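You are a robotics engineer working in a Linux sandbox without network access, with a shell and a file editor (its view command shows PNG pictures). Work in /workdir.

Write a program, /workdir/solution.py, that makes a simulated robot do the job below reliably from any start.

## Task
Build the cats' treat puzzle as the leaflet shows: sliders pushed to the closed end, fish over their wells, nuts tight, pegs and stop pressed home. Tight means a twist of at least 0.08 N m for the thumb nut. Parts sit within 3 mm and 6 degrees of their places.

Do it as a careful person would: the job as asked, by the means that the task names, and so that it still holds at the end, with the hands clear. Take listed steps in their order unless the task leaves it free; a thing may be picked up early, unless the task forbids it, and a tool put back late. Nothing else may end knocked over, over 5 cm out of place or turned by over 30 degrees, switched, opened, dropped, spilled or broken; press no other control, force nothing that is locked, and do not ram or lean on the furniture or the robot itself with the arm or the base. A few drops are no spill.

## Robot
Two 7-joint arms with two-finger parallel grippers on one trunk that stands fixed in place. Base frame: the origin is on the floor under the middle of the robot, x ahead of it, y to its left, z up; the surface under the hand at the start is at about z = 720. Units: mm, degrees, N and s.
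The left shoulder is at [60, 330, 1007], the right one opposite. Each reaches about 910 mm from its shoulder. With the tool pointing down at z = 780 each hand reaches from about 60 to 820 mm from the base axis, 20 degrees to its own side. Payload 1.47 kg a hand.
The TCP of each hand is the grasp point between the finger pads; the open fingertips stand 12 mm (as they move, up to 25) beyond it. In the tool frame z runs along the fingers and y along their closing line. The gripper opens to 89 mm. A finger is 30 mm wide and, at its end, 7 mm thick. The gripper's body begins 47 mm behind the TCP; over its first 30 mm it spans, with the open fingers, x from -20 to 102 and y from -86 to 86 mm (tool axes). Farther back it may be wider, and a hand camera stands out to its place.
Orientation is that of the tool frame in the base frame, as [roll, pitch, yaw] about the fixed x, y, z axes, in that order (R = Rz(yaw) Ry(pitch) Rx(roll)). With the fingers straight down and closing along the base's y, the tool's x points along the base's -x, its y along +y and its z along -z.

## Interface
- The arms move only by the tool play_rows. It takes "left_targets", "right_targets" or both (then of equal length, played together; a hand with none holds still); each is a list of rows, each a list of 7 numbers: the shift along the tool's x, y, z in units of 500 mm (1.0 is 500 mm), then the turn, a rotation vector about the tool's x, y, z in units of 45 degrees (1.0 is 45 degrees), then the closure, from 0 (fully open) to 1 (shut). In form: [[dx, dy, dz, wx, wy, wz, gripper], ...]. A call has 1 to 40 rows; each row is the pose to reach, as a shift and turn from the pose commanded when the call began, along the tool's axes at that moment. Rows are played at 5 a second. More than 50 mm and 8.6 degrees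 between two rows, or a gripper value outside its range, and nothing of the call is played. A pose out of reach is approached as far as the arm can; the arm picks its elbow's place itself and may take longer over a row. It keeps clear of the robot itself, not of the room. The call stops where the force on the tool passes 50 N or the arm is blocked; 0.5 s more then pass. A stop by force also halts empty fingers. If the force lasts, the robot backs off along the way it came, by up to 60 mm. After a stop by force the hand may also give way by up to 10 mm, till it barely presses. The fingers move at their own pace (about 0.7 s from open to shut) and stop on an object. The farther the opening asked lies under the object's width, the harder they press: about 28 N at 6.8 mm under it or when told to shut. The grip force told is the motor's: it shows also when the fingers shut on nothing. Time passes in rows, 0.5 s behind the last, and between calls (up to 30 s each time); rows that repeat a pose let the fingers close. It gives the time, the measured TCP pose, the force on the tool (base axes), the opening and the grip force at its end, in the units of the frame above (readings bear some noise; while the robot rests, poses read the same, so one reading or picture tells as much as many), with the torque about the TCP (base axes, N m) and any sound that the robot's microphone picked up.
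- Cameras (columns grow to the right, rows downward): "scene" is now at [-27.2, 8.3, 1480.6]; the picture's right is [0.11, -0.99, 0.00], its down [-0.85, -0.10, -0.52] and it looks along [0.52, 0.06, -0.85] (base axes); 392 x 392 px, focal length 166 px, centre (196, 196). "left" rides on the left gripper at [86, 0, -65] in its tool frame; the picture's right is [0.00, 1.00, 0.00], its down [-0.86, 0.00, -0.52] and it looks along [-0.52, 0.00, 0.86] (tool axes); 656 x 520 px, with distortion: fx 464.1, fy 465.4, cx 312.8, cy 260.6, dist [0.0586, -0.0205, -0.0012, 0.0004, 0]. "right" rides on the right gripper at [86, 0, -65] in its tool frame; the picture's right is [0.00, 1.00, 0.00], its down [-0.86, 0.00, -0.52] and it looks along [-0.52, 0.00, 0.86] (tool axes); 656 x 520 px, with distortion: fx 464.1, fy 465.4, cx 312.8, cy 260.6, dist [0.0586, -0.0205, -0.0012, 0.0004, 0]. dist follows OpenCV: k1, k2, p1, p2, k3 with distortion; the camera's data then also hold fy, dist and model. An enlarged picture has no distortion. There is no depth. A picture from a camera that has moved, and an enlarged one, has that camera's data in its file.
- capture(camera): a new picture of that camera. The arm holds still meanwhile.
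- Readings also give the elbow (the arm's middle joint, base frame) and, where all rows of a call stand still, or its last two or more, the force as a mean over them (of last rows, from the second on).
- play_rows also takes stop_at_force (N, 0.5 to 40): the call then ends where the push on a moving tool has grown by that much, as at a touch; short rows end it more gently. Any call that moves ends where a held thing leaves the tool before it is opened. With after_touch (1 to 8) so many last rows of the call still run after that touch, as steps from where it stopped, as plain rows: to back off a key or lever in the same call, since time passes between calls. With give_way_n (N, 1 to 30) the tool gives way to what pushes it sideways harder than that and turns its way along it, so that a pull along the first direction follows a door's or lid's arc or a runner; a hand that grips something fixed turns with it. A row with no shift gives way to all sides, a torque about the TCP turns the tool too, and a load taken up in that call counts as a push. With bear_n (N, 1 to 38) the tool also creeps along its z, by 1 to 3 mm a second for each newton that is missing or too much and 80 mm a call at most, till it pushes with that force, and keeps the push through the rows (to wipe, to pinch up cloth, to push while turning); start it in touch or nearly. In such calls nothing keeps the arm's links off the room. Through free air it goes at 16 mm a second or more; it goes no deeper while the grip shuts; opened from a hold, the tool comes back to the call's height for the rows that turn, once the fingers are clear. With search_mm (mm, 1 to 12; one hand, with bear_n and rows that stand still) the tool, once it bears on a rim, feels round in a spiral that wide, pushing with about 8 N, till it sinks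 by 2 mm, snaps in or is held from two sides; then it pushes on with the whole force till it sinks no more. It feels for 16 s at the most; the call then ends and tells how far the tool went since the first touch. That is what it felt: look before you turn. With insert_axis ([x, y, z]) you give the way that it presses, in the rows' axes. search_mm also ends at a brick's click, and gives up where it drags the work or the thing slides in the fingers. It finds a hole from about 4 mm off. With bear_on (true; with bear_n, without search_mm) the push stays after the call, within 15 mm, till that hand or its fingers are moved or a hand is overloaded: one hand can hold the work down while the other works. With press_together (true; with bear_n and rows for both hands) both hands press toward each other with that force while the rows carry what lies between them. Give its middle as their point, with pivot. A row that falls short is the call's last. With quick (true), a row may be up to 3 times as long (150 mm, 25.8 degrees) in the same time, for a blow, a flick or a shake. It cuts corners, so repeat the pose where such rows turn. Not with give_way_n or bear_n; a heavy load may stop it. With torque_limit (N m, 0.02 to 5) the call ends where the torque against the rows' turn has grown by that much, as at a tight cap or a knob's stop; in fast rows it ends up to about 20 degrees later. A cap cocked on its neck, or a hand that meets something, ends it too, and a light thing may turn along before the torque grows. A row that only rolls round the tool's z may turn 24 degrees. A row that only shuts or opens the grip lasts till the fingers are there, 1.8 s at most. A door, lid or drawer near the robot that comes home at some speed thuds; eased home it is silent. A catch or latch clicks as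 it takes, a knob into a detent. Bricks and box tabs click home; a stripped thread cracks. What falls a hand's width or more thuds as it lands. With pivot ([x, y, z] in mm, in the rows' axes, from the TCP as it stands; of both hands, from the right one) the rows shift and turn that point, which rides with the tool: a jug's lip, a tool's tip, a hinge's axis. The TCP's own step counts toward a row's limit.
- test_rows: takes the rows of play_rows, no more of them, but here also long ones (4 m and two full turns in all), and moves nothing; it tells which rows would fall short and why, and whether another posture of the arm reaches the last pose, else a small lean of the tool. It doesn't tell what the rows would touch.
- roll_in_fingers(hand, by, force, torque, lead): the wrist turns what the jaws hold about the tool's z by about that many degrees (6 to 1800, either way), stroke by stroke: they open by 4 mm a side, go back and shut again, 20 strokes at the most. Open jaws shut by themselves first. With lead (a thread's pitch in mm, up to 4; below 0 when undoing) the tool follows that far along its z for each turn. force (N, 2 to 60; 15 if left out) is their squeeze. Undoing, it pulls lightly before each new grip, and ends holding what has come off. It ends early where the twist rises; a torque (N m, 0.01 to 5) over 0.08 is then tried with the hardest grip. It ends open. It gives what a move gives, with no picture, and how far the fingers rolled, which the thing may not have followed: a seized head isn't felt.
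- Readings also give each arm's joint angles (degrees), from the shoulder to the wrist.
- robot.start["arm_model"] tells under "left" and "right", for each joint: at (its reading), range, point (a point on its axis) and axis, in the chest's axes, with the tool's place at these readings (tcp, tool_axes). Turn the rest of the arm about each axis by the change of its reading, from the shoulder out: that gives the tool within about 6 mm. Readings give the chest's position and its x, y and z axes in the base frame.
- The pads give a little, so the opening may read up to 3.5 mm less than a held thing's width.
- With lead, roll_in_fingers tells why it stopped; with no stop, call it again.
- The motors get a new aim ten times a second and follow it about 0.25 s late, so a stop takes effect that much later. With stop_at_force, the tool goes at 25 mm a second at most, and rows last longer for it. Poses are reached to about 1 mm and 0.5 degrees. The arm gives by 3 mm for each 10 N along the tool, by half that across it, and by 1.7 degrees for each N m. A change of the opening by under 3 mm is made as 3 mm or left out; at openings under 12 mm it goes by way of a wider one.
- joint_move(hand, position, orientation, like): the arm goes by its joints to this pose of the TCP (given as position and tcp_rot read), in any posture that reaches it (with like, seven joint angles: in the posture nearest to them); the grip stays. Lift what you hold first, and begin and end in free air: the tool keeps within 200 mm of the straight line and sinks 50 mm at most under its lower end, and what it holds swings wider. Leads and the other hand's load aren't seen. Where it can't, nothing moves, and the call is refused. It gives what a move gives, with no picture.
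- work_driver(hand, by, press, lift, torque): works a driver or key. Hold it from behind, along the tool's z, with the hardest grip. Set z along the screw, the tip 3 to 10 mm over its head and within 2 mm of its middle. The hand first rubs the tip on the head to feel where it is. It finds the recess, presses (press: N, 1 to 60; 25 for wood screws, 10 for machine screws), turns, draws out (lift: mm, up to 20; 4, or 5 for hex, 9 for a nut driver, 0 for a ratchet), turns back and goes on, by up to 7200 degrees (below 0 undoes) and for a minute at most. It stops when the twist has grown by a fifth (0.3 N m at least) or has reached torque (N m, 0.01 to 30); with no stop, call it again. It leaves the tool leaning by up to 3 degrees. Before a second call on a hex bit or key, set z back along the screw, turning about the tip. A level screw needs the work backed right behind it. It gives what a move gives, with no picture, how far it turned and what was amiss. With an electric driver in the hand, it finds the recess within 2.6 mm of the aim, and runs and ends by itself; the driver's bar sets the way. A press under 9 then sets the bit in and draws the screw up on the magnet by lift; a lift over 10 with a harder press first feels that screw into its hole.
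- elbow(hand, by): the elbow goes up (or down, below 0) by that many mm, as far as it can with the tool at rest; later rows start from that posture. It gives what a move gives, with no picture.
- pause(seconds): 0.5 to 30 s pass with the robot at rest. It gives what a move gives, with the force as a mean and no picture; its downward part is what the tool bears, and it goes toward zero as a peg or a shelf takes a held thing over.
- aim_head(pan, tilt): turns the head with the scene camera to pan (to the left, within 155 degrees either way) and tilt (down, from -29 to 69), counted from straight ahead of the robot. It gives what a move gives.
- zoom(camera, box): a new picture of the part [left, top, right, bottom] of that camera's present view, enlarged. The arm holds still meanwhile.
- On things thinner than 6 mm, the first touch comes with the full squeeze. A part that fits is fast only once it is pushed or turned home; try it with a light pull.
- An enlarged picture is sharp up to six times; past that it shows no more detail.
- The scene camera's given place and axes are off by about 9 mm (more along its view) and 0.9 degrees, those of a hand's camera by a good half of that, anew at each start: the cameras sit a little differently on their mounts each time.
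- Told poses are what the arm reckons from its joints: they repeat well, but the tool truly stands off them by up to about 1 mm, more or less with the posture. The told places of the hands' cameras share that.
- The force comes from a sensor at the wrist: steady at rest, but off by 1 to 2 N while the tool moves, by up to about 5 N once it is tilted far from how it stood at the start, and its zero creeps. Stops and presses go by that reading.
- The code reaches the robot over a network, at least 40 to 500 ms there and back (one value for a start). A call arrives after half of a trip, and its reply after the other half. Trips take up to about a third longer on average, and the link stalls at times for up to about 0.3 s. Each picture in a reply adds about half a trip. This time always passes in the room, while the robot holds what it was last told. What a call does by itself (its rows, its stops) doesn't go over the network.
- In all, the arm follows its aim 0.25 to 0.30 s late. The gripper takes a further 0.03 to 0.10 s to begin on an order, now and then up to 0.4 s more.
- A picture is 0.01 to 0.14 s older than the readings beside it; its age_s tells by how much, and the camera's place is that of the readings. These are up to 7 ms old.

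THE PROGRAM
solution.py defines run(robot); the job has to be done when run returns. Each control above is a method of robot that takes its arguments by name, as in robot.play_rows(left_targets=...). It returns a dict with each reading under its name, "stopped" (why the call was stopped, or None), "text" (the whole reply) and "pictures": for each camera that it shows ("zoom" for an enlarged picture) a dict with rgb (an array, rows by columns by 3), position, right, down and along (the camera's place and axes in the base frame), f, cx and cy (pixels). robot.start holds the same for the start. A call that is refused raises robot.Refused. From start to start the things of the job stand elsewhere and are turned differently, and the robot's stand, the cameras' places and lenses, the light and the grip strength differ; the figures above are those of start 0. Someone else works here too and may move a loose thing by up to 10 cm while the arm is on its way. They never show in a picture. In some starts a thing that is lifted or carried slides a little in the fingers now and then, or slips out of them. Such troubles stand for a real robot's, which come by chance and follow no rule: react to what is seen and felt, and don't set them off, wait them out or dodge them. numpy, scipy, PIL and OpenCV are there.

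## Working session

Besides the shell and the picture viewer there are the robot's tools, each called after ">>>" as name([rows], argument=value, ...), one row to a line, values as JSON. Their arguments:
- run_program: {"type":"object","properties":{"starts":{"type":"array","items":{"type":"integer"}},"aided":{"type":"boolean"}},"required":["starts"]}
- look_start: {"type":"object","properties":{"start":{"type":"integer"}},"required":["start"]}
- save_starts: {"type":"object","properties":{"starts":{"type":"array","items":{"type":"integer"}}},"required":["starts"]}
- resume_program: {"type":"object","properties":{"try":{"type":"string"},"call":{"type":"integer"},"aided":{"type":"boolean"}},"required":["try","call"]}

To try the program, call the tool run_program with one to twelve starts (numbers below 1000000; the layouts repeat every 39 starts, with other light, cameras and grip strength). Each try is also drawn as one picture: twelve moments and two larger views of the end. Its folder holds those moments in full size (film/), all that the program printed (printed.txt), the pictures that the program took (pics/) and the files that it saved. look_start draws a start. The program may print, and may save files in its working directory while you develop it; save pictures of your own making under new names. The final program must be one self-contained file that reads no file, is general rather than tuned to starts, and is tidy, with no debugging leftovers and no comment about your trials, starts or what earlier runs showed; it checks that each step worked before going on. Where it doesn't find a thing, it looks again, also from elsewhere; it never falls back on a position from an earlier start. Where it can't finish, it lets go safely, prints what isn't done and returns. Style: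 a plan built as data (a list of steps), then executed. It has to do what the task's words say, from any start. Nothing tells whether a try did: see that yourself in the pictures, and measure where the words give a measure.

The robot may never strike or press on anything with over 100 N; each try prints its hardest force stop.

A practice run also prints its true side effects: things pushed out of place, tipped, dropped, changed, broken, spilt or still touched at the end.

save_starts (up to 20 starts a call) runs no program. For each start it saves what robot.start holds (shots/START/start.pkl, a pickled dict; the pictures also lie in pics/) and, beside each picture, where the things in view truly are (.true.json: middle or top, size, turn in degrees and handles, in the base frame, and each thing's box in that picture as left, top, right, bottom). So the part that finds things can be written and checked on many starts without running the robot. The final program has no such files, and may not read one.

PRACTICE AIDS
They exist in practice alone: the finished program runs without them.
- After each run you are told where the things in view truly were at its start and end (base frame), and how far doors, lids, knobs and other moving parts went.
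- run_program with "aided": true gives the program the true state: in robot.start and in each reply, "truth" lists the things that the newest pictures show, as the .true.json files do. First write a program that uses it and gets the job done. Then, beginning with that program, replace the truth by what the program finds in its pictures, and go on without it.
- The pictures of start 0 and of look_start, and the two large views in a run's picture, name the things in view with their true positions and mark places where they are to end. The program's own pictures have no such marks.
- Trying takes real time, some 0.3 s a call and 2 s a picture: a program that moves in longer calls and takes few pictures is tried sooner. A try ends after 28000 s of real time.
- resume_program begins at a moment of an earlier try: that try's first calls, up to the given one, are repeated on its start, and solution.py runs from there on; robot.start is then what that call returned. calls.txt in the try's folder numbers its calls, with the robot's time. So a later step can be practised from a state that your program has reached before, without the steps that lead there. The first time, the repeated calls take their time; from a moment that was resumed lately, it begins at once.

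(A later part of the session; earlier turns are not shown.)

```bash
cd /workdir; cat src/c_vision.py src/d_find.py
```

```text
# ---------------------------------------------------------------- pictures

# Each colour is one or more ranges of hue (degrees), saturation and value (0 to 1).
COLOURS = {
    "grey": [((-61, 301), (-1, 0.08), (0.24, 2))],
    "wood": [((27, 46), (0.3, 0.7), (0.25, 2)), ((27, 60), (0.2, 0.7), (0.88, 2))],
    "brown": [((10, 28), (0.2, 0.72), (0.08, 0.7))],
    "orange": [((15, 36), (0.69, 2), (0.3, 2)), ((18, 31), (0.42, 2), (0.7, 2))],
    "yellow": [((36, 62), (0.62, 2), (0.1, 2)), ((39, 62), (0.35, 2), (0.1, 0.88))],
    "green": [((85, 135), (0.2, 2), (0.08, 2))],
    "teal": [((160, 192), (0.2, 2), (0.05, 2))],
    "blue": [((205, 232), (0.22, 2), (0.08, 2))],
    "pink": [((-35, -6), (0.17, 0.75), (0.1, 2))],
    "red": [((-6, 12), (0.35, 2), (0.1, 2))],
}


def camera_pose(picture):
    pose = shift(*picture["position"])
    axes = np.c_[picture["right"], picture["down"], picture["along"]]
    pose[:3, :3] = Rotation.from_matrix(axes).as_matrix()
    return pose


class View:
    """A picture with its camera."""

    def __init__(self, picture, correction=np.eye(4), gains=None):
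        self.told = camera_pose(picture)
        self.pose = self.told @ correction
        self.focal = np.array([picture["f"], picture.get("fy", picture["f"])])
        self.centre = np.array([picture["cx"], picture["cy"]]) - 0.5
        self.dist = np.array(picture.get("dist", np.zeros(5)), float)
        rgb = cv2.GaussianBlur(picture["rgb"].astype(np.float32), (0, 0), 0.7)
        self.gains = self.white_balance(rgb) if gains is None else gains
        self.rgb = rgb * self.gains
        self.shape = rgb.shape[:2]
        hue, self.saturation, self.value = cv2.split(cv2.cvtColor(self.rgb / 255, cv2.COLOR_RGB2HSV))
        self.hue = np.where(hue > 300, hue - 360, hue)
        dark = (self.value < 0.24) & (self.saturation * self.value < 0.05)
        self.fingers = self.joined_to_the_foot(dark)
        self.masks = {}

    @staticmethod
    def white_balance(rgb):
        """The gains that make the table grey."""
        pixels = rgb[::4, ::4].reshape(-1, 3)
        top, bottom = pixels.max(axis=1), pixels.min(axis=1)
        greys = pixels[(top > 70) & (top < 215) & (bottom > 0.76 * top)]
        if len(greys) < 100:
            return np.ones(3, np.float32)
        return np.median(greys[:, 1:2] / greys, axis=0)

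    @staticmethod
    def joined_to_the_foot(mask):
        """The blobs that reach the picture's lower edge, as the fingers do."""
        _, labels = cv2.connectedComponents(cv2.morphologyEx(mask.view(np.uint8), cv2.MORPH_OPEN, np.ones((5, 5))))
        return np.isin(labels, labels[-1][labels[-1] > 0])

    def bright(self):
        """Pixels that are whiter than the table around them."""
        blue, pale = self.rgb[..., 2], (self.saturation < 0.15) & (self.value > 0.27)
        level = np.percentile(blue[pale], 40) if pale.mean() > 0.15 else 110
        around = np.clip(np.where(pale, blue, level)[::8, ::8], 0, 1.15 * level)
        around = cv2.medianBlur(np.minimum(around, 255).astype(np.uint8), 31)
        return (blue > 1.2 * cv2.resize(around, self.shape[::-1])) & (self.saturation < 0.25)

    def white(self):
        """White plastic is bright in the light and has a warm tint in the shade."""
        red, green, blue = cv2.split(cv2.GaussianBlur(self.rgb, (0, 0), 1.0))
        warm = ((red + green) / 2 > 1.045 * blue) & (self.saturation < 0.27) & (self.value > 0.27)
        return cv2.morphologyEx((warm | self.bright()).view(np.uint8), cv2.MORPH_OPEN,
                                np.ones((5, 5))).view(bool)

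    def mask(self, colour):
        if colour not in self.masks:
            channels = self.hue, self.saturation, self.value
            self.masks[colour] = self.white() if colour == "white" else np.any(
                [np.all([(low < channel) & (channel < high) for channel, (low, high) in zip(channels, box)],
                        axis=0) for box in COLOURS[colour]], axis=0) & ~self.fingers
        return self.masks[colour]

    def project(self, points, camera=None):
        """Pixels of points; those far outside the field of view land far outside the picture."""
        local = placed(inverse(self.pose if camera is None else camera), points)
        x, y = np.moveaxis(local[..., :2] / np.maximum(local[..., 2:], 5.0), -1, 0)
        k1, k2, p1, p2 = self.dist[:4]
        r2 = np.minimum(x * x + y * y, 1.2)
        radial = 1 + k1 * r2 + k2 * r2 * r2
        u = x * radial + 2 * p1 * x * y + p2 * (r2 + 2 * x * x)
        v = y * radial + 2 * p2 * x * y + p1 * (r2 + 2 * y * y)
        return np.stack([u, v], axis=-1) * self.focal + self.centre

    def rays(self, pixels):
        scaled = (np.reshape(pixels, (-1, 1, 2)) - self.centre) / self.focal
        ideal = cv2.undistortPoints(scaled, np.eye(3), self.dist)[:, 0]
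        return np.c_[ideal, np.ones(len(ideal))] @ self.pose[:3, :3].T

    def on_level(self, pixels, z):
        """Where the rays of pixels meet the level z."""
        rays, eye = self.rays(pixels), self.pose[:3, 3]
        return eye + rays * ((z - eye[2]) / np.minimum(rays[:, 2:], -1e-3))

    def inside(self, pixels, margin=3):
        return ((pixels > margin) & (pixels < np.array(self.shape[::-1]) - 1 - margin)).all(axis=-1)

    def sample(self, image, pixels):
        return map_coordinates(image, [pixels[..., 1], pixels[..., 0]], order=1, mode="nearest",
                               output=np.float32)

    def silhouette(self, pieces, pose, camera=None):
        """The pixels that a body of convex pieces covers."""
        image = np.zeros(self.shape, np.uint8)
        for piece in pieces:
            pixels = np.clip(self.project(placed(pose, piece), camera), -4000, 4000)
            hull = cv2.convexHull(np.round(pixels * 16).astype(np.int32))
            cv2.fillConvexPoly(image, hull, 1, shift=4)
        return image.astype(bool)


# ---------------------------------------------------------------- fitting models to edges

STEP = 0.5
EDGE_NOISE = 1.5
Matches = namedtuple("Matches", "points pixels normals tried")


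def strongest(response, steps, least):
    """Per row, where the response peaks (near the middle is preferred) and whether it counts."""
    rows = np.arange(len(response))
    weighted = response * (1 - 0.5 * (steps / steps[-1]) ** 2)
    k = weighted[:, 1:-1].argmax(axis=1) + 1
    before, peak, after = (response[rows, k + i] for i in (-1, 0, 1))
    bend = np.minimum(before - 2 * peak + after, -1e-6)
    offsets = steps[k] + STEP * np.clip((before - after) / (2 * bend), -1, 1)
    return offsets, peak > least


def match_falls(view, image, edges, pose, reach, ground, camera=None):
    """Match model edges to places where image falls on leaving the material marked in ground."""
    points, outward, ground = edges[:, :3], edges[:, 3:], ground.view(np.uint8)
    pixels = view.project(placed(pose, points), camera)
    along = view.project(placed(pose, points + 0.1 * np.cross(outward[:, 3:], outward[:, :3])),
                         camera) - pixels
    across = view.project(placed(pose, points + 0.1 * outward[:, :3]), camera) - pixels
    normals = along[:, ::-1] * [1, -1]
    normals *= np.sign((normals * across).sum(axis=1, keepdims=True))
    normals /= np.linalg.norm(normals, axis=1, keepdims=True) + 1e-9
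    steps = np.arange(-reach - 1, reach + 1.01, STEP)
    lines = pixels[:, None] + normals[:, None] * steps[:, None]
    fall = view.sample(image, lines - normals[:, None]) - view.sample(image, lines + normals[:, None])
    fall *= view.sample(ground, lines - 3 * normals[:, None]) > 0.5
    offsets, good = strongest(fall, steps, 10.0)
    tried = view.inside(pixels, reach + 4) & (view.sample(ground, lines).max(axis=1) > 0.5)
    good &= tried
    found = pixels + normals * offsets[:, None]
    return Matches(points[good], found[good], normals[good], int(tried.sum()))


def misfit(view, matches, pose, camera=None):
    """How many pixels each matched edge lies off its model."""
    pixels = view.project(placed(pose, matches.points), camera)
    return ((pixels - matches.pixels) * matches.normals).sum(axis=1)


def solve(residuals, start, sigmas, softness, rounds=3):
    """Robust Gauss-Newton; sigmas tell how far from zero each unknown is expected."""
    x, sigmas = np.array(start, float), np.asarray(sigmas, float)
    errors = residuals(x)
    slopes = np.array([residuals(x + step) - errors for step in 0.01 * np.eye(len(x))]).T / 0.01
    for _ in range(rounds):
        weighted = slopes.T / (1 + (errors / softness) ** 2) / EDGE_NOISE ** 2
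        x -= np.linalg.solve(weighted @ slopes + np.diag(sigmas ** -2), weighted @ errors + x / sigmas ** 2)
        errors = residuals(x)
    return x


def straight_edge(a, b, outward, spacing=8.0, face=UP):
    """Points along an edge of a face, each with the direction off the face and its normal."""
    count = max(3, int(np.linalg.norm(np.subtract(b, a)) / spacing))
    points = np.linspace(a, b, count + 2)[1:-1]
    return np.c_[points, np.tile(np.r_[outward, face], (count, 1))]


def hole_edge(centre, radius, z, count=16):
    return np.c_[ring(radius, z, *centre, count), -ring(1.0, 0.0, count=count), np.tile(UP, (count, 1))]


def widened(mask, pixels):
    return cv2.dilate(mask.view(np.uint8), np.ones((2 * pixels + 1,) * 2)).view(bool)


def board_edges():
    (x, y), z = BOARD_HALF, BOARD_TOP
    inner, outer = CHANNEL_Y + CHANNEL_HALF, CHANNEL_Y - CHANNEL_HALF
    lines = [((-x, -y), (x, -y), (0, -1)), ((-x, y), (x, y), (0, 1)), ((-x, -y), (-x, y), (-1, 0)),
             ((x, inner), (x, y), (1, 0)), ((CHANNEL_END, inner), (LIPS_END, inner), (0, -1)),
             ((CHANNEL_END, outer), (LIPS_END, outer), (0, 1)),
             ((CHANNEL_END, outer), (CHANNEL_END, inner), (1, 0))]
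    return np.vstack([straight_edge((*a, z), (*b, z), (*outward, 0)) for a, b, outward in lines]
                     + [hole_edge(centre, HOLE_RADIUS, z) for centre in PEG_HOLES]
                     + [hole_edge(centre, WELL_RADIUS, z) for centre in WELLS]
                     + [hole_edge(centre, RECESS_RADIUS, z, 24) for centre in RECESSES.values()]
                     + [hole_edge(STOP_HOLE, HOLE_RADIUS, FLOOR)])


EdgeModel = namedtuple("EdgeModel", "colour edges")
BOARD_EDGES = EdgeModel("wood", board_edges())
RACK_EDGES = EdgeModel("brown", np.vstack([hole_edge(centre, 5.8, RACK_TOP, 32) for centre in RACK_HOLES]))


def match_edges(view, model, pose, reach, hidden, camera=None):
    pixels = view.project(placed(pose, model.edges[:, :3]), camera)
    shown = view.sample(hidden.view(np.uint8), pixels) < 0.5
    return match_falls(view, view.rgb[..., 0], model.edges[shown], pose, reach, view.mask(model.colour), camera)


def finger_edges():
    """Edges of the fully open fingers in the tool's frame, as the hand camera sees them."""
    edges = []
    for side in (1, -1):
        y, inward = side * 45.3, (0, -side, 0)
        edges += [straight_edge((-12, y, 11.1), (12, y, 11.1), UP, 1.2, inward),
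                  straight_edge((-16, y, -10), (-16, y, 8), (-1, 0, 0), 1.2, inward),
                  straight_edge((15, side * 46, 9.9), (15, side * 51, 9.9), UP, 0.4, (1, 0, 0))]
    return np.vstack(edges)


FINGER_EDGES = finger_edges()


def match_outline(view, mask, pieces, pose, reach, hidden):
    """Match the outline of a body of convex pieces to the rim of mask, outside hidden."""
    hulls = []
    for piece in pieces:
        pixels = view.project(placed(pose, piece))
        order = cv2.convexHull(pixels.astype(np.float32), returnPoints=False)[:, 0]
        sides = np.roll(pixels[order], -1, axis=0) - pixels[order]
        lengths = np.linalg.norm(sides, axis=1) + 1e-9
        hulls.append((piece[order], pixels[order], sides[:, ::-1] * [1, -1] / lengths[:, None], lengths))
    spacing = max(2.0, sum(hull[3].sum() for hull in hulls) / 200)
    points, normals = [], []
    for corners, _, outward, lengths in hulls:
        ends = np.cumsum(lengths)
        marks = np.arange(0, ends[-1], spacing)
        side = np.searchsorted(ends, marks)
        share = (1 - (ends[side] - marks) / lengths[side])[:, None]
        along = corners[side] * (1 - share) + np.roll(corners, -1, axis=0)[side] * share
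        beside = view.project(placed(pose, along)) + 2.5 * outward[side]
        free = np.ones(len(along), bool)
        for _, other, directions, _ in hulls:
            free &= (beside @ directions.T - (other * directions).sum(axis=1)).max(axis=1) > 0
        points.append(along[free])
        normals.append(outward[side][free])
    points, normals = np.vstack(points), np.vstack(normals)
    pixels = view.project(placed(pose, points))
    steps = np.arange(-reach - 1, reach + 1.01, STEP)
    lines, unit = pixels[:, None] + normals[:, None] * steps[:, None], normals[:, None]
    change = np.array([view.sample(channel, lines - unit) - view.sample(channel, lines + unit)
                       for channel in np.moveaxis(view.rgb, 2, 0)])
    change = np.linalg.norm(change - 0.75 * change.mean(axis=0), axis=0)
    mask, hidden = mask.view(np.uint8), hidden.view(np.uint8)
    change *= (view.sample(mask, lines - 2.5 * unit) > 0.5) & (view.sample(mask, lines + 3 * unit) < 0.5)
    change *= view.sample(hidden, lines + 2 * unit) < 0.5
    offsets, good = strongest(change, steps, 2.5)
    tried = view.inside(pixels) & (view.sample(hidden, pixels + 2 * normals) < 0.5)
    good &= tried
    found = pixels + normals * offsets[:, None]
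    return Matches(points[good], found[good], normals[good], int(tried.sum()))

# ---------------------------------------------------------------- finding things

AREA = np.array([[170.0, -680.0], [1130.0, 680.0]])
CELL, BORDER = 4.0, 240.0
Sighting = namedtuple("Sighting", "pose quality")


def grid(low, high):
    xs, ys = (np.arange(a, b, CELL) for a, b in zip(low, high))
    return np.stack(np.meshgrid(xs, ys, [0.0], indexing="ij"), axis=-1)[:, :, 0]


GRID = grid(AREA[0] - BORDER, AREA[1] + BORDER)


def in_area(point):
    return bool(np.all((AREA[0] < point[:2]) & (point[:2] < AREA[1])))


def centre_of(kind, pose):
    corners = np.vstack(kind.pieces)
    return placed(pose, (corners.min(axis=0) + corners.max(axis=0)) / 2)


def slid(pose, step, about):
    """The pose moved level by step = (x, y, turn about the vertical through a point)."""
    return shift(*step[:2]) @ shift(*about) @ turn("z", step[2]) @ shift(*-about) @ pose


def from_above(views, masks, z):
    """For each cell of GRID on the level z: 1 where the masks show, -1 where not, 0 if unseen."""
    votes, seen = np.zeros((2,) + GRID.shape[:2], np.float32)
    for view, mask in zip(views, masks):
        pixels = view.project(GRID + z * UP)
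        clear = view.inside(pixels) & (view.sample(view.fingers.view(np.uint8), pixels) < 0.5)
        votes += clear * (2 * view.sample(mask.view(np.uint8), pixels) - 1)
        seen += clear
    return votes / np.maximum(seen, 1)


def search_flat(votes, pattern, yaws):
    """Where a pattern best fits a map from above, and how well (up to 1)."""
    patch = grid((-BORDER, -BORDER), (BORDER + 1, BORDER + 1))
    best = Sighting(None, -np.inf)
    for yaw in yaws:
        template = pattern(*np.moveaxis(placed(turn("z", -yaw), patch), -1, 0)[:2]).astype(np.float32)
        scores = cv2.matchTemplate(votes, template / abs(template).sum(), cv2.TM_CCORR)
        i, j = np.unravel_index(scores.argmax(), scores.shape)
        if scores[i, j] > best.quality:
            best = Sighting(shift(*GRID[i, j, :2] + BORDER, TABLE) @ turn("z", yaw), scores[i, j])
    return best


def board_pattern(x, y):
    outside = np.maximum(abs(x) - BOARD_HALF[0], abs(y) - BOARD_HALF[1])
    return np.select([outside < -20, outside < 0, outside < 24], [0.3, 1.0, -1.0])


def leaflet_pattern(x, y):
    outside = np.maximum(-x, abs(y) - LEAFLET_HALF)
    return np.select([x > 32, outside < 0, outside < 32], [0.0, 1.0, -1.0])


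def search_board(view):
    """The board's rough pose; the coloured recesses and the dark lips tell which way round."""
    wood = view.mask("wood") | view.mask("orange")
    pose, quality = search_flat(from_above([view], [wood], TABLE + BOARD_TOP), board_pattern, range(0, 180, 4))

    def marks(candidate):
        spots = [(name.split()[0], ring(8, FLOOR, *centre)) for name, centre in RECESSES.items()]
        spots += [("brown", block(range(-130, 80, 10), (CHANNEL_Y - 17, CHANNEL_Y + 17), (BOARD_TOP,)))]
        return sum(view.sample(view.mask(colour).view(np.uint8), view.project(placed(candidate, points))).mean()
                   for colour, points in spots)

    return Sighting(max([pose, pose @ turn("z", 180.0)], key=marks), quality)


def search_leaflet(views):
    paper = [view.bright() for view in views]
    return search_flat(from_above(views, paper, TABLE), leaflet_pattern, range(-36, 37, 3))


def fit(view, match, pose_at, sigmas, reaches):
    """Adjust the unknowns of pose_at till the edges fit; the quality is the share of them that do."""
    x = np.zeros(len(sigmas))
    for reach in reaches:
        matches = match(pose_at(x), reach)
        x = solve(lambda at: misfit(view, matches, pose_at(at)), x, sigmas, reach / 3)
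    return Sighting(pose_at(x), (abs(misfit(view, matches, pose_at(x))) < 1.5).sum() / (matches.tried + 8))


def fit_edges(view, model, pose, hidden, about, sigmas, reaches):
    """Refine the pose of the board or the rack, most exactly near the point about."""
    return fit(view, lambda at, reach: match_edges(view, model, at, reach, hidden),
               lambda x: slid(pose, x, about), sigmas, reaches)


def calibrate(views, tools, board):
    """How a hand's camera truly sits, and the board, from views of it with the fingers open."""
    mount = from_vector(np.mean([to_vector(inverse(tool) @ view.told) for tool, view in zip(tools, views)], axis=0))
    darkness = -np.max([view.rgb.max(axis=2) for view in views], axis=0)
    sigmas = np.r_[50, 50, 50, 5, 5, 5, 1, 1, 1, np.tile([0.5, 0.5, 0.5, 0.03, 0.03, 0.03], len(views))]

    def unpack(x):
        correction = from_vector(x[3:9])
        cameras = [view.told @ correction @ from_vector(wobble) for view, wobble in zip(views, x[9:].reshape(-1, 6))]
        return slid(board, x[:3], board[:3, 3]), cameras, correction

    def residuals(x):
        pose, cameras, correction = unpack(x)
        return np.concatenate([misfit(view, found, pose, camera) for view, found, camera in zip(views, edges, cameras)]
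                              + [misfit(views[0], fingers, np.eye(4), mount @ correction)])

    x = np.zeros(len(sigmas))
    poses = [fit_edges(view, BOARD_EDGES, board, view.fingers, board[:3, 3], (30, 30, 5), (30, 20, 12, 6)).pose
             for view in views]
    cameras, correction = [view.told for view in views], np.eye(4)
    for reach in (8, 8, 4, 2, 2):
        edges = [match_edges(view, BOARD_EDGES, pose, reach, view.fingers, camera)
                 for view, pose, camera in zip(views, poses, cameras)]
        fingers = match_falls(views[0], darkness, FINGER_EDGES, np.eye(4), 3 * reach, darkness > -70, mount @ correction)
        x = solve(residuals, x, sigmas, reach / 4, rounds=5)
        pose, cameras, correction = unpack(x)
        poses = [pose] * len(views)
    quality = (abs(residuals(x)) < 1).sum() / (sum(found.tried for found in edges) + fingers.tried + 8)
    return correction, Sighting(pose, quality)


def overlap(view, kind, pose, mask, hidden):
    """The share of a part that is in sight, and the share of that which has its colour."""
    pixels = np.vstack([view.project(placed(pose, piece)) for piece in kind.pieces])
    body = view.silhouette(kind.pieces, pose)
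    shown = body & ~hidden
    return view.inside(pixels, 0).mean() * shown.sum() / (body.sum() + 1), (shown & mask).sum() / (shown.sum() + 1)


def fit_outline(view, kind, pose_at, sigmas, reaches, mask, hidden):
    return fit(view, lambda at, reach: match_outline(view, mask, kind.pieces, at, reach, hidden),
               pose_at, sigmas, reaches)


def fit_part(view, kind, pose, mask, hidden, reaches=(6, 3, 2)):
    """Refine the pose of a part at rest."""
    turns = len(kind.yaws) > 1 and is_upright(pose) == is_upright(kind.rest)
    start, about = pose, centre_of(kind, pose)
    pose, quality = fit_outline(view, kind, lambda x: slid(start, x, about), (10, 10, 10 if turns else 0.01),
                                reaches, mask, hidden)
    shown, coloured = overlap(view, kind, pose, mask, hidden)
    return Sighting(pose, quality * coloured ** 2 * min(1.0, shown / 0.7) ** 2)


def on_the_table(view, kind, pose):
    """Whether the table shows around a part, and not the floor."""
    centre = centre_of(kind, pose)
    radius = np.linalg.norm(placed(pose, np.vstack(kind.pieces)) - centre, axis=1).max()
    pixels = view.project(ring(radius + 12, TABLE, *centre[:2]))
    pixels = pixels[view.inside(pixels) & (view.sample(view.value, pixels) > 0.24)]
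    return len(pixels) > 0 and (view.sample(view.saturation, pixels) < 0.1).mean() > 0.3


def best_templates(view, kind, rests, score, corner, scale):
    """The rests, each moved to where its silhouette collects most of score, the best first."""
    found = []
    for rest in rests:
        outlines = [view.project(placed(rest, piece)) for piece in kind.pieces]
        low, high = np.vstack(outlines).min(axis=0), np.vstack(outlines).max(axis=0)
        template = np.zeros(np.minimum(np.ceil((high - low) * scale).astype(int)[::-1] + 1, score.shape), np.uint8)
        for outline in outlines:
            hull = cv2.convexHull(np.round((outline - low) * scale * 16).astype(np.int32))
            cv2.fillConvexPoly(template, hull, 1, shift=4)
        _, total, _, at = cv2.minMaxLoc(cv2.matchTemplate(score, template.astype(np.float32), cv2.TM_CCORR))
        centre = centre_of(kind, rest)
        moved = view.project(centre) + corner + (np.array(at) + 0.5) / scale - 0.5 - low
        found.append((total, shift(*view.on_level(moved, centre[2])[0] - centre) @ rest))
    return [pose for _, pose in sorted(found, key=lambda item: -item[0])]


def find_parts(view, kind, z, ignored):
    """Sightings of the parts of a kind that rest on the level z, outside the ignored pixels."""
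    mask, hidden = view.mask(kind.colour) & ~ignored, view.fingers
    count, labels, boxes, middles = cv2.connectedComponentsWithStats(mask.view(np.uint8))
    middle = centre_of(kind, kind.rest)
    sightings = []
    for label in np.flatnonzero(boxes[1:, 4] > 60) + 1:
        spot = view.on_level(middles[label], z + middle[2])[0]
        if not in_area(spot):
            continue
        rests = [shift(*spot) @ turn("z", yaw) @ shift(*-middle) @ kind.rest for yaw in kind.yaws]
        area = view.silhouette(kind.pieces, rests[0]).sum()
        blob = labels == label
        size = int(1.5 * np.sqrt(area))
        left, top, width, height = boxes[label, :4]
        while 0.4 * area < blob.sum() < 8 * area:
            score = np.pad(np.where(blob, 1, np.where(hidden, 0, -1)).astype(np.float32), size)
            score = score[top:top + height + 2 * size, left:left + width + 2 * size]
            scale = min(1.0, 50 / size)
            score = cv2.resize(score, None, fx=scale, fy=scale, interpolation=cv2.INTER_AREA)
            guesses = best_templates(view, kind, rests, score, np.array([left, top]) - size, scale)
            best = max((fit_part(view, kind, pose, mask, hidden) for pose in guesses[:3]), key=lambda s: s.quality)
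            if best.quality < 0.35:
                break
            sightings.append(best)
            blob &= ~view.silhouette(kind.pieces, best.pose)
    return sightings
```

```bash
cd /workdir; cat src/e_arm.py src/f_hand.py src/g_plan.py src/h_scene.py
```

```text
# ---------------------------------------------------------------- a model of the arms

SIDES = {"left": 1, "right": -1}
UPPER_ARM = np.array([52.5, 0.0, 293.0])
FOREARM = np.array([-77.5, 0.0, 342.5])
WRIST_TO_TCP = np.array([-76.0, 0.0, 247.0])
JOINT_LOW = np.array([-175, -116, -175, -3, -175, -95, -175.0])
JOINT_HIGH = np.array([175, 118, 175, 181, 175, 178, 175.0])
LAST_JOINT = np.arange(-172.0, 173.0, 2.0)
UNDO_LAST_JOINT = turn("z", -LAST_JOINT - 180)[:, :3, :3]
FULL_OPENING = 89.0


def shoulder(side):
    return np.array([60.0, 330.0 * SIDES[side], 1007.0])


def joint_signs(side):
    """The left arm counts every other joint the other way round."""
    return np.array([-SIDES[side], 1] * 4)[:7]


def links(side, joints):
    """The frames of the elbow, the wrist and the tool."""
    q = joints * joint_signs(side)
    elbow = shift(*shoulder(side)) @ turn("z", q[0]) @ turn("y", q[1]) @ turn("z", q[2]) @ shift(*UPPER_ARM)
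    wrist = elbow @ turn("y", q[3]) @ shift(*FOREARM) @ turn("z", q[4]) @ turn("y", q[5])
    return elbow, wrist, wrist @ shift(*WRIST_TO_TCP) @ turn("z", q[6] + 180)


def posture(side, tool):
    """The easiest joint angles that reach a pose and how awkward they are, or (None, inf)."""
    hand = tool[:3, :3] @ UNDO_LAST_JOINT
    back = shoulder(side) - tool[:3, 3] + hand @ WRIST_TO_TCP
    upper, fore = np.linalg.norm(UPPER_ARM), np.linalg.norm(FOREARM)
    stretch = ((back ** 2).sum(axis=1) - upper ** 2 - fore ** 2) / (2 * upper * fore)
    near = stretch < 0.985
    if not near.any():
        return None, np.inf
    hand, back, stretch, q7 = hand[near], back[near], stretch[near], LAST_JOINT[near]
    q4 = np.degrees(np.arccos(np.maximum(stretch, -1)) + np.arctan2(*UPPER_ARM[::2]) - np.arctan2(*FOREARM[::2]))
    unbend = turn("y", -q4)[:, :3, :3]
    in_forearm, in_hand = -(unbend @ UPPER_ARM + FOREARM), np.einsum("nji,nj->ni", hand, back)
    sine = -in_hand[:, 1] / in_forearm[:, 0]
    q5 = np.degrees(np.arcsin(np.clip(sine, -1, 1)))
    q6 = wrap(np.degrees(np.arctan2(in_forearm[:, 0] * np.cos(np.radians(q5)), in_forearm[:, 2])
                         - np.arctan2(in_hand[:, 0], in_hand[:, 2])))
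    arm = hand @ (turn("y", -q6) @ turn("z", -q5))[:, :3, :3] @ unbend
    way = np.where(arm[:, 2, 0] > 0, -1, 1)
    q1 = np.degrees(np.arctan2(way * arm[:, 1, 2], way * arm[:, 0, 2]))
    q2 = way * np.degrees(np.arccos(np.clip(arm[:, 2, 2], -1, 1)))
    q3 = np.degrees(np.arctan2(way * arm[:, 2, 1], -way * arm[:, 2, 0]))
    joints = np.c_[q1, q2, q3, q4, q5, q6, q7]
    room = np.minimum(joints - JOINT_LOW, JOINT_HIGH - joints).min(axis=1)
    cost = ((q5 / 45) ** 2 + (q3 / 60) ** 2 + (np.maximum(0, 45 - room) / 16) ** 2
            + (np.maximum(0, stretch - 0.85) / 0.07) ** 2)
    cost[(abs(sine) > 0.97) | (room < 8) | (arm[:, 2] @ UPPER_ARM < -40)] = np.inf
    best = cost.argmin()
    return (joints[best] * joint_signs(side), cost[best]) if np.isfinite(cost[best]) else (None, np.inf)


def skin(xs, ys, zs, spacing=12.0):
    """Points on the faces of a box."""
    points = block(*[np.linspace(low, high, 2 + int(abs(high - low) / spacing)) for low, high in (xs, ys, zs)])
    return points[((points == points.min(axis=0)) | (points == points.max(axis=0))).any(axis=1)]


HOUSING = np.vstack([skin((-25, 25), (-53, 53), (-75, -42)), skin((-38, 38), (-53, 53), (-150, -70), 18),
                     skin((-61, -30), (-18, 18), (-113, -69)), skin((40, 108), (-21, 21), (-103, -53))])
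BALL = np.array([point / np.linalg.norm(point) for point in skin((-1, 1), (-1, 1), (-1, 1), 0.9)])


@functools.lru_cache(maxsize=None)
def gripper_points(*openings):
    """Points on the gripper in the tool's frame, with the fingers at each of these openings."""
    points = [HOUSING]
    for opening in openings:
        half, tip, knuckle = opening / 2, fingertip(opening), np.interp(opening, (0, FULL_OPENING), (60, 88))
        finger = np.vstack([skin((-PAD_HALF, PAD_HALF), (half, half + 7), (tip - 38, tip), 8),
                            skin((-10, 10), (half + 7, half + 14), (tip - 45, tip - 8)),
                            skin((-14, 14), (half + 14, half + 32), (-45, -18)),
                            skin((-14, 14), (half + 32, knuckle), (-60, -31))])
        points += [finger, finger * [1, -1, 1]]
    return np.vstack(points)


def arm_points(side, joints):
    """Points on the wrist and the forearm."""
    elbow, wrist, _ = links(side, joints)
    centres = np.vstack([placed(wrist, [(0, -40, 0), (0, 40, 0), (-76, 0, 0), (-76, 0, 40), (-76, 0, 80)]),
                         np.linspace(wrist[:3, 3], elbow[:3, 3], 8)])
    return (centres[:, None] + 52 * BALL).reshape(-1, 3)


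class Relief:
    """How high things stand over each spot of the table, widened by several margins."""

    CELL, CORNER, SHAPE = 2.0, np.array([0.0, -900.0]), (900, 650)
    MARGINS = (0, 4, 8, 14, 26)

    def __init__(self, bodies):
        heights = np.full(self.SHAPE, TABLE, np.float32)
        for corners in sorted(bodies, key=lambda corners: corners[:, 2].max()):
            hull = cv2.convexHull(np.round((corners[:, :2] - self.CORNER) / self.CELL * 16).astype(np.int32))
            cv2.fillConvexPoly(heights, hull, float(corners[:, 2].max()), shift=4)
        self.maps = [cv2.dilate(heights, cv2.getStructuringElement(cv2.MORPH_ELLIPSE, (margin + 1,) * 2))
                     for margin in self.MARGINS]

    def clearances(self, points):
        """For each margin, how far the points stand above everything."""
        cells = np.round((points[:, :2] - self.CORNER) / self.CELL).astype(int)
        columns, rows = np.clip(cells, 0, np.array(self.SHAPE[::-1]) - 1).T
        return np.array([(points[:, 2] - heights[rows, columns]).min() for heights in self.maps])

    def judge(self, side, tool, openings):
        """The posture for a pose and its cost, which is infinite out of reach or in collision."""
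        free = self.clearances(placed(tool, gripper_points(*openings))) > 0
        joints, cost = posture(side, tool) if free[0] else (None, np.inf)
        if joints is None:
            return None, np.inf
        arm_free = self.clearances(arm_points(side, joints)) > (0, 4, 8, 12, 20)
        return joints, cost + ~free @ (0, 8, 2, 1, 0.3) + ~arm_free @ (0, 0, 4, 2, 1) + (0 if arm_free[1] else np.inf)


# ---------------------------------------------------------------- moving a hand

class Hand:
    """One arm with its gripper and its camera."""

    def __init__(self, robot, side):
        self.robot, self.side = robot, side
        self.correction, self.gains = np.eye(4), None
        self.read(robot.start)
        self.asked = self.opening

    def read(self, reply):
        self.pose = shift(*reply[self.side + "_position"])
        self.pose[:3, :3] = Rotation.from_euler("xyz", reply[self.side + "_tcp_rot"], degrees=True).as_matrix()
        self.joints = np.array(reply[self.side + "_joint angles"])
        self.opening = reply[self.side + "_gripper_width"]
        self.force = np.array(reply[self.side + "_wrist_force"])

    def call(self, control, **arguments):
        try:
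            reply = getattr(self.robot, control)(**arguments)
        except self.robot.Refused as refusal:
            raise Trouble(f"{control} was refused: {refusal}") from None
        self.read(reply)
        return reply

    def look(self):
        picture = self.robot.capture(camera=self.side)["pictures"][self.side]
        return View(picture, self.correction, self.gains)

    def rows(self, poses):
        """The rows that lead through poses; their turn may grow past half a circle."""
        closure = float(np.clip(1 - self.asked / FULL_OPENING, 0, 1))
        rows, turned_by = [], np.zeros(3)
        for pose in poses:
            offset, short_way = np.split(to_vector(inverse(self.pose) @ pose), 2)
            long_way = short_way * (1 - 360 / max(np.linalg.norm(short_way), 1e-6))
            turned_by = min(short_way, long_way, key=lambda vector: np.linalg.norm(vector - turned_by))
            rows.append([*(offset / 500).tolist(), *(turned_by / 45).tolist(), closure])
        return {self.side + "_targets": rows}

    def divide(self, corners, step):
        """The way through some poses, in steps that rows can take."""
        poses = [self.pose]
        for corner in corners:
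            start, vector = poses[-1], to_vector(inverse(poses[-1]) @ corner)
            count = 1 + int(max(np.linalg.norm(vector[:3]) / step, np.linalg.norm(vector[3:]) / 7.5))
            poses += [start @ from_vector(vector * (i + 1) / count) for i in range(count)]
        return poses[1:]

    def play(self, corners, step=42.0, **options):
        """Go through the poses; tells why the hand was stopped, or None."""
        poses = self.divide(corners, step)
        while poses:
            stopped = self.call("play_rows", **self.rows(poses[:40]), **options)["stopped"]
            if stopped:
                return stopped
            poses = self.divide(poses[40:], step + 5)
        return None

    def move(self, *corners, step=42.0):
        stopped = self.play(corners, step)
        if stopped or gap(self.pose, corners[-1])[0] > 12:
            raise Trouble(f"the {self.side} hand did not arrive: {stopped}")

    def feel(self, *corners, force, step=2.0):
        """Go slowly, till the push has grown by force."""
        return self.play(corners, step, stop_at_force=force)

    def rise(self, height):
        self.move(raised(self.pose, height), step=20.0)

    def grip(self, opening):
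        self.asked = opening
        self.call("play_rows", **self.rows([self.pose]))

    def bear(self, force, direction, seconds=1.0, **options):
        """Push along a direction of the base frame."""
        return self.call("play_rows", **self.rows([self.pose] * round(5 * seconds)), bear_n=force,
                         insert_axis=(direction @ self.pose[:3, :3]).tolist(), **options)

    def way(self, goal, joints, relief, load):
        """Poses along the joints' straight way to a goal, lifted and drawn in to clear the relief."""
        shares = np.linspace(0, 1, 3 + int(abs(joints - self.joints).max() / 5))
        postures = self.joints + shares[:, None] * (joints - self.joints)
        tools = [self.pose] + [links(self.side, q)[2] for q in postures[1:-1]] + [goal]
        own = np.vstack([gripper_points(round(self.opening), round(self.asked)), load])
        bodies = [np.vstack([placed(tool, own), arm_points(self.side, q)]) for tool, q in zip(tools, postures)]
        spots = np.array([tool[:3, 3] for tool in tools])
        inward = (shoulder(self.side) - spots) * [1, 1, 0]
        inward *= np.sin(np.pi * shares)[:, None] / np.linalg.norm(inward, axis=1, keepdims=True)
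        apart = np.linalg.norm(spots[:, None, :2] - spots[:, :2], axis=2)
        options = []
        for pull in (0, 100, 200):
            needs = np.array([18 - relief.clearances(body + pull * towards) for body, towards in zip(bodies, inward)])
            for margin, penalty in ((-1, 0), (-2, 40), (-3, 100)):
                lifts = np.maximum(0, (needs[:, margin] - 0.5 * np.maximum(0, apart - 30)).max(axis=1))
                options.append((lifts.max() + penalty + pull / 2, pull * inward + lifts[:, None] * UP))
            if options[0][0] < 90:
                break
        offsets = min(options, key=lambda option: option[0])[1]
        return [shift(*offset) @ tool for offset, tool in zip(offsets, tools)]

    def swing(self, goal, joints):
        """Go by the joints, in free air and in stages."""
        stages = np.linspace(self.joints, joints, 2 + int(abs(joints - self.joints).max() / 80))[1:]
        for stage, pose in zip(stages, [links(self.side, stage)[2] for stage in stages[:-1]] + [goal]):
            orientation = Rotation.from_matrix(pose[:3, :3]).as_euler("xyz", degrees=True)
            stopped = self.call("joint_move", hand=self.side, position=pose[:3, 3].tolist(),
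                                orientation=orientation.tolist(), like=stage.tolist())["stopped"]
            if stopped:
                raise Trouble(f"the {self.side} hand did not arrive: {stopped}")

    def travel(self, goal, relief, load=np.zeros((0, 3))):
        """Go to a pose over the things on the table, and arrive in an easy posture."""
        joints, _ = posture(self.side, goal)
        if joints is None:
            raise Trouble(f"the {self.side} hand cannot reach its goal")
        way = self.way(goal, joints, relief, load)
        if gap(self.pose, way[0])[0] > 5:
            self.move(way[0], step=25.0)
        reply = self.robot.test_rows(**self.rows(way[::-1 - len(way) // 38][::-1]))
        if reply.get(self.side + " hand would fall short"):
            height = max(pose[2, 3] for pose in way) + 50
            self.rise(height - self.pose[2, 3])
            self.swing(raised(goal, height - goal[2, 3]), joints)
        else:
            self.move(*thinned(way))
            elbow, wrist, _ = (gap(a, b)[0] for a, b in zip(links(self.side, self.joints), links(self.side, joints)))
            if elbow > 70 + way[-1][2, 3] - goal[2, 3] or abs(self.joints[6] - joints[6]) > 20:
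                self.swing(way[-1], joints)
        if gap(self.pose, goal)[0] > 3:
            self.move(goal, step=25.0)


def thinned(poses):
    """Leave out the poses that a row can pass over."""
    kept = [poses[0]]
    for pose, following in zip(poses[1:], poses[2:]):
        distance, angle = gap(kept[-1], following)
        if distance > 40 or angle > 7.2:
            kept.append(pose)
    return kept[1:] + [poses[-1]]


# ---------------------------------------------------------------- choosing grasps

# hold: the tool in the part's frame; goal: the part's pose at the end of the move;
# target: "table", "rack" or "board".
Move = namedtuple("Move", "cost side width hold goal target")
NO_MOVE = Move(np.inf, None, None, None, None, None)
ROOM_TO_TAKE, ROOM_TO_LEAVE = 14.0, 10.0
EXTRA_MOVE, GOOD_ENOUGH = 5.0, 5.0


def cheapest(moves):
    return min(moves, key=lambda move: move.cost, default=NO_MOVE)


class Planner:
    """Finds the hand and the grasp that take a part to its place, if need be in stages."""

    def __init__(self, kind, relief, places, racks, side):
        self.kind, self.relief, self.places, self.side = kind, relief, places, side
        self.racks = racks if not is_upright(kind.rest) else []
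        self.judged = {}

    def judge(self, side, tool, width, room):
        key = side, width, room, (np.round(tool, 3) + 0.0).tobytes()
        if key not in self.judged:
            self.judged[key] = self.relief.judge(side, tool, (width, width + room))
        return self.judged[key]

    def move(self, pose, goals, target):
        """The best single move of a part from a pose to the first goal, and on through the others."""
        best = NO_MOVE
        symmetry = self.kind.symmetry if is_upright(goals[0]) else ONE_WAY
        for grasp in sorted(self.kind.grasps, key=lambda grasp: grasp.cost):
            if target == "board" and not grasp.final:
                continue
            for side, spin in itertools.product(SIDES, grasp.spins):
                hold = turn("z", spin) @ grasp.pose
                cost = grasp.cost + (side != self.side)
                if cost >= best.cost or (pose @ hold)[2, 2] > -0.3:
                    continue
                taking, awkward = self.judge(side, pose @ hold, grasp.width, ROOM_TO_TAKE)
                cost += awkward
                for angle in symmetry if cost < best.cost else ():
                    ends = [self.judge(side, goal @ turn("z", angle) @ hold, grasp.width, ROOM_TO_LEAVE)
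                            for goal in goals]
                    total = cost + max(awkward for _, awkward in ends)
                    if total < best.cost:
                        total += abs(ends[0][0] - taking).max() / 120
                        best = cheapest([best, Move(total, side, grasp.width, hold, goals[0] @ turn("z", angle), target)])
        return best

    def without_table(self, pose):
        """The first move of the best way to the board, straight or by the rack."""
        best = self.move(pose, self.places, "board")
        for hole in self.racks if best.cost > EXTRA_MOVE and not is_upright(pose) else ():
            onward = self.move(hole, self.places, "board").cost + EXTRA_MOVE
            if onward < best.cost:
                first = self.move(pose, [hole], "rack")
                best = cheapest([best, first._replace(cost=first.cost + onward)])
        return best

    def by_table(self, pose, spots, limit):
        """The first move of the best way by a free spot of the table, if it costs under limit."""
        best = NO_MOVE._replace(cost=limit)
        for spot in spots:
            for yaw in self.kind.yaws[::2]:
                stop = shift(*spot) @ turn("z", yaw) @ self.kind.rest
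                first = self.move(pose, [stop], "table")
                if first.cost + EXTRA_MOVE < best.cost:
                    total = first.cost + EXTRA_MOVE + self.without_table(stop).cost
                    best = cheapest([best, first._replace(cost=total)])
            if best.side and best.cost < EXTRA_MOVE + 2 * GOOD_ENOUGH:
                break
        return best if best.side else NO_MOVE


# ---------------------------------------------------------------- what is where

class Part:
    """A loose part; quality tells how well it was seen."""

    def __init__(self, kind, pose, quality=1.0):
        self.kind, self.pose, self.quality = kind, pose, quality

    def centre(self):
        return centre_of(self.kind, self.pose)


class Scene:
    """The things on the table, as last seen."""

    def __init__(self):
        self.board = self.leaflet = self.bare = None
        self.loose = []
        self.built = []

    def parts(self, kind):
        return [part for part in self.loose if part.kind.name == kind.name]

    def missing(self, kind):
        return kind.count - len(self.parts(kind)) - sum(built.name == kind.name for built, _ in self.built)

    def built_pieces(self):
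        return [placed(place, piece) for kind, place in self.built for piece in kind.pieces]

    def relief(self, without=None):
        bodies = [placed(part.pose, piece) for part in self.loose if part is not without for piece in part.kind.pieces]
        if self.board is not None:
            studs = [ring(4, STUD_TOP, *stud) for stud in STUDS]
            bodies += [placed(self.board, piece) for piece in [BOARD, *studs, *self.built_pieces()]]
        if self.leaflet is not None:
            bodies += [placed(self.leaflet, piece) for piece in LEAFLET_STEPS]
        return Relief(bodies)

    def covered(self, view):
        """The pixels in which the fingers or the parts that are built in hide the board."""
        return widened(view.fingers | view.silhouette(self.built_pieces(), self.board), 4)

    def update(self, view, kinds):
        """Note the loose parts that a picture shows, and forget those that it shows to be gone."""
        ignored = view.silhouette([BOARD, *self.built_pieces()], self.board) | view.silhouette([LEAFLET], self.leaflet)
        nearness = np.clip(300 / (view.pose[2, 3] - TABLE), 0.8, 1.2)
        for kind in kinds:
            for part in self.parts(kind):
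                shown, coloured = overlap(view, kind, part.pose, view.mask(kind.colour), view.fingers | ignored)
                if shown > 0.7 and coloured < 0.3:
                    self.loose.remove(part)
            for pose, quality in find_parts(view, kind, TABLE, ignored):
                if on_the_table(view, kind, pose):
                    self.note(Part(kind, pose, quality * nearness))

    def note(self, seen):
        """Keep the better of two sightings of one part."""
        same = [part for part in self.parts(seen.kind) if np.linalg.norm(part.centre() - seen.centre()) < 15]
        if all(part.quality < seen.quality and is_upright(part.pose) == is_upright(seen.pose) for part in same):
            self.loose = [part for part in self.loose if part not in same] + [seen]

    def rack(self):
        return max(self.parts(KINDS["rack"]), key=lambda part: part.quality, default=None)

    def rack_places(self):
        """The poses of a pin in the rack's two middle holes."""
        rack = self.rack()
        return [rack.pose @ shift(x, y, RACK_TOP - STEM) for x, y in RACK_HOLES if x == 0] if rack else []

    def free_spots(self, relief, near):
        """Spots of bare table with room around them, the nearest first."""
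        bare = cv2.erode(self.bare.view(np.uint8), np.ones((25, 25))).view(bool)
        spots = GRID[::8, ::8][bare[::8, ::8]] + TABLE * UP
        chosen = []
        for spot in sorted(spots, key=lambda spot: np.linalg.norm(spot[:2] - near[:2])):
            room = np.vstack([ring(radius, 1.0, count=12) for radius in (0, 22, 40)]) + spot
            if all(np.linalg.norm(spot - other) > 70 for other in chosen) and relief.clearances(room)[-1] > 0:
                chosen.append(spot)
                if len(chosen) == 8:
                    break
        return chosen
```

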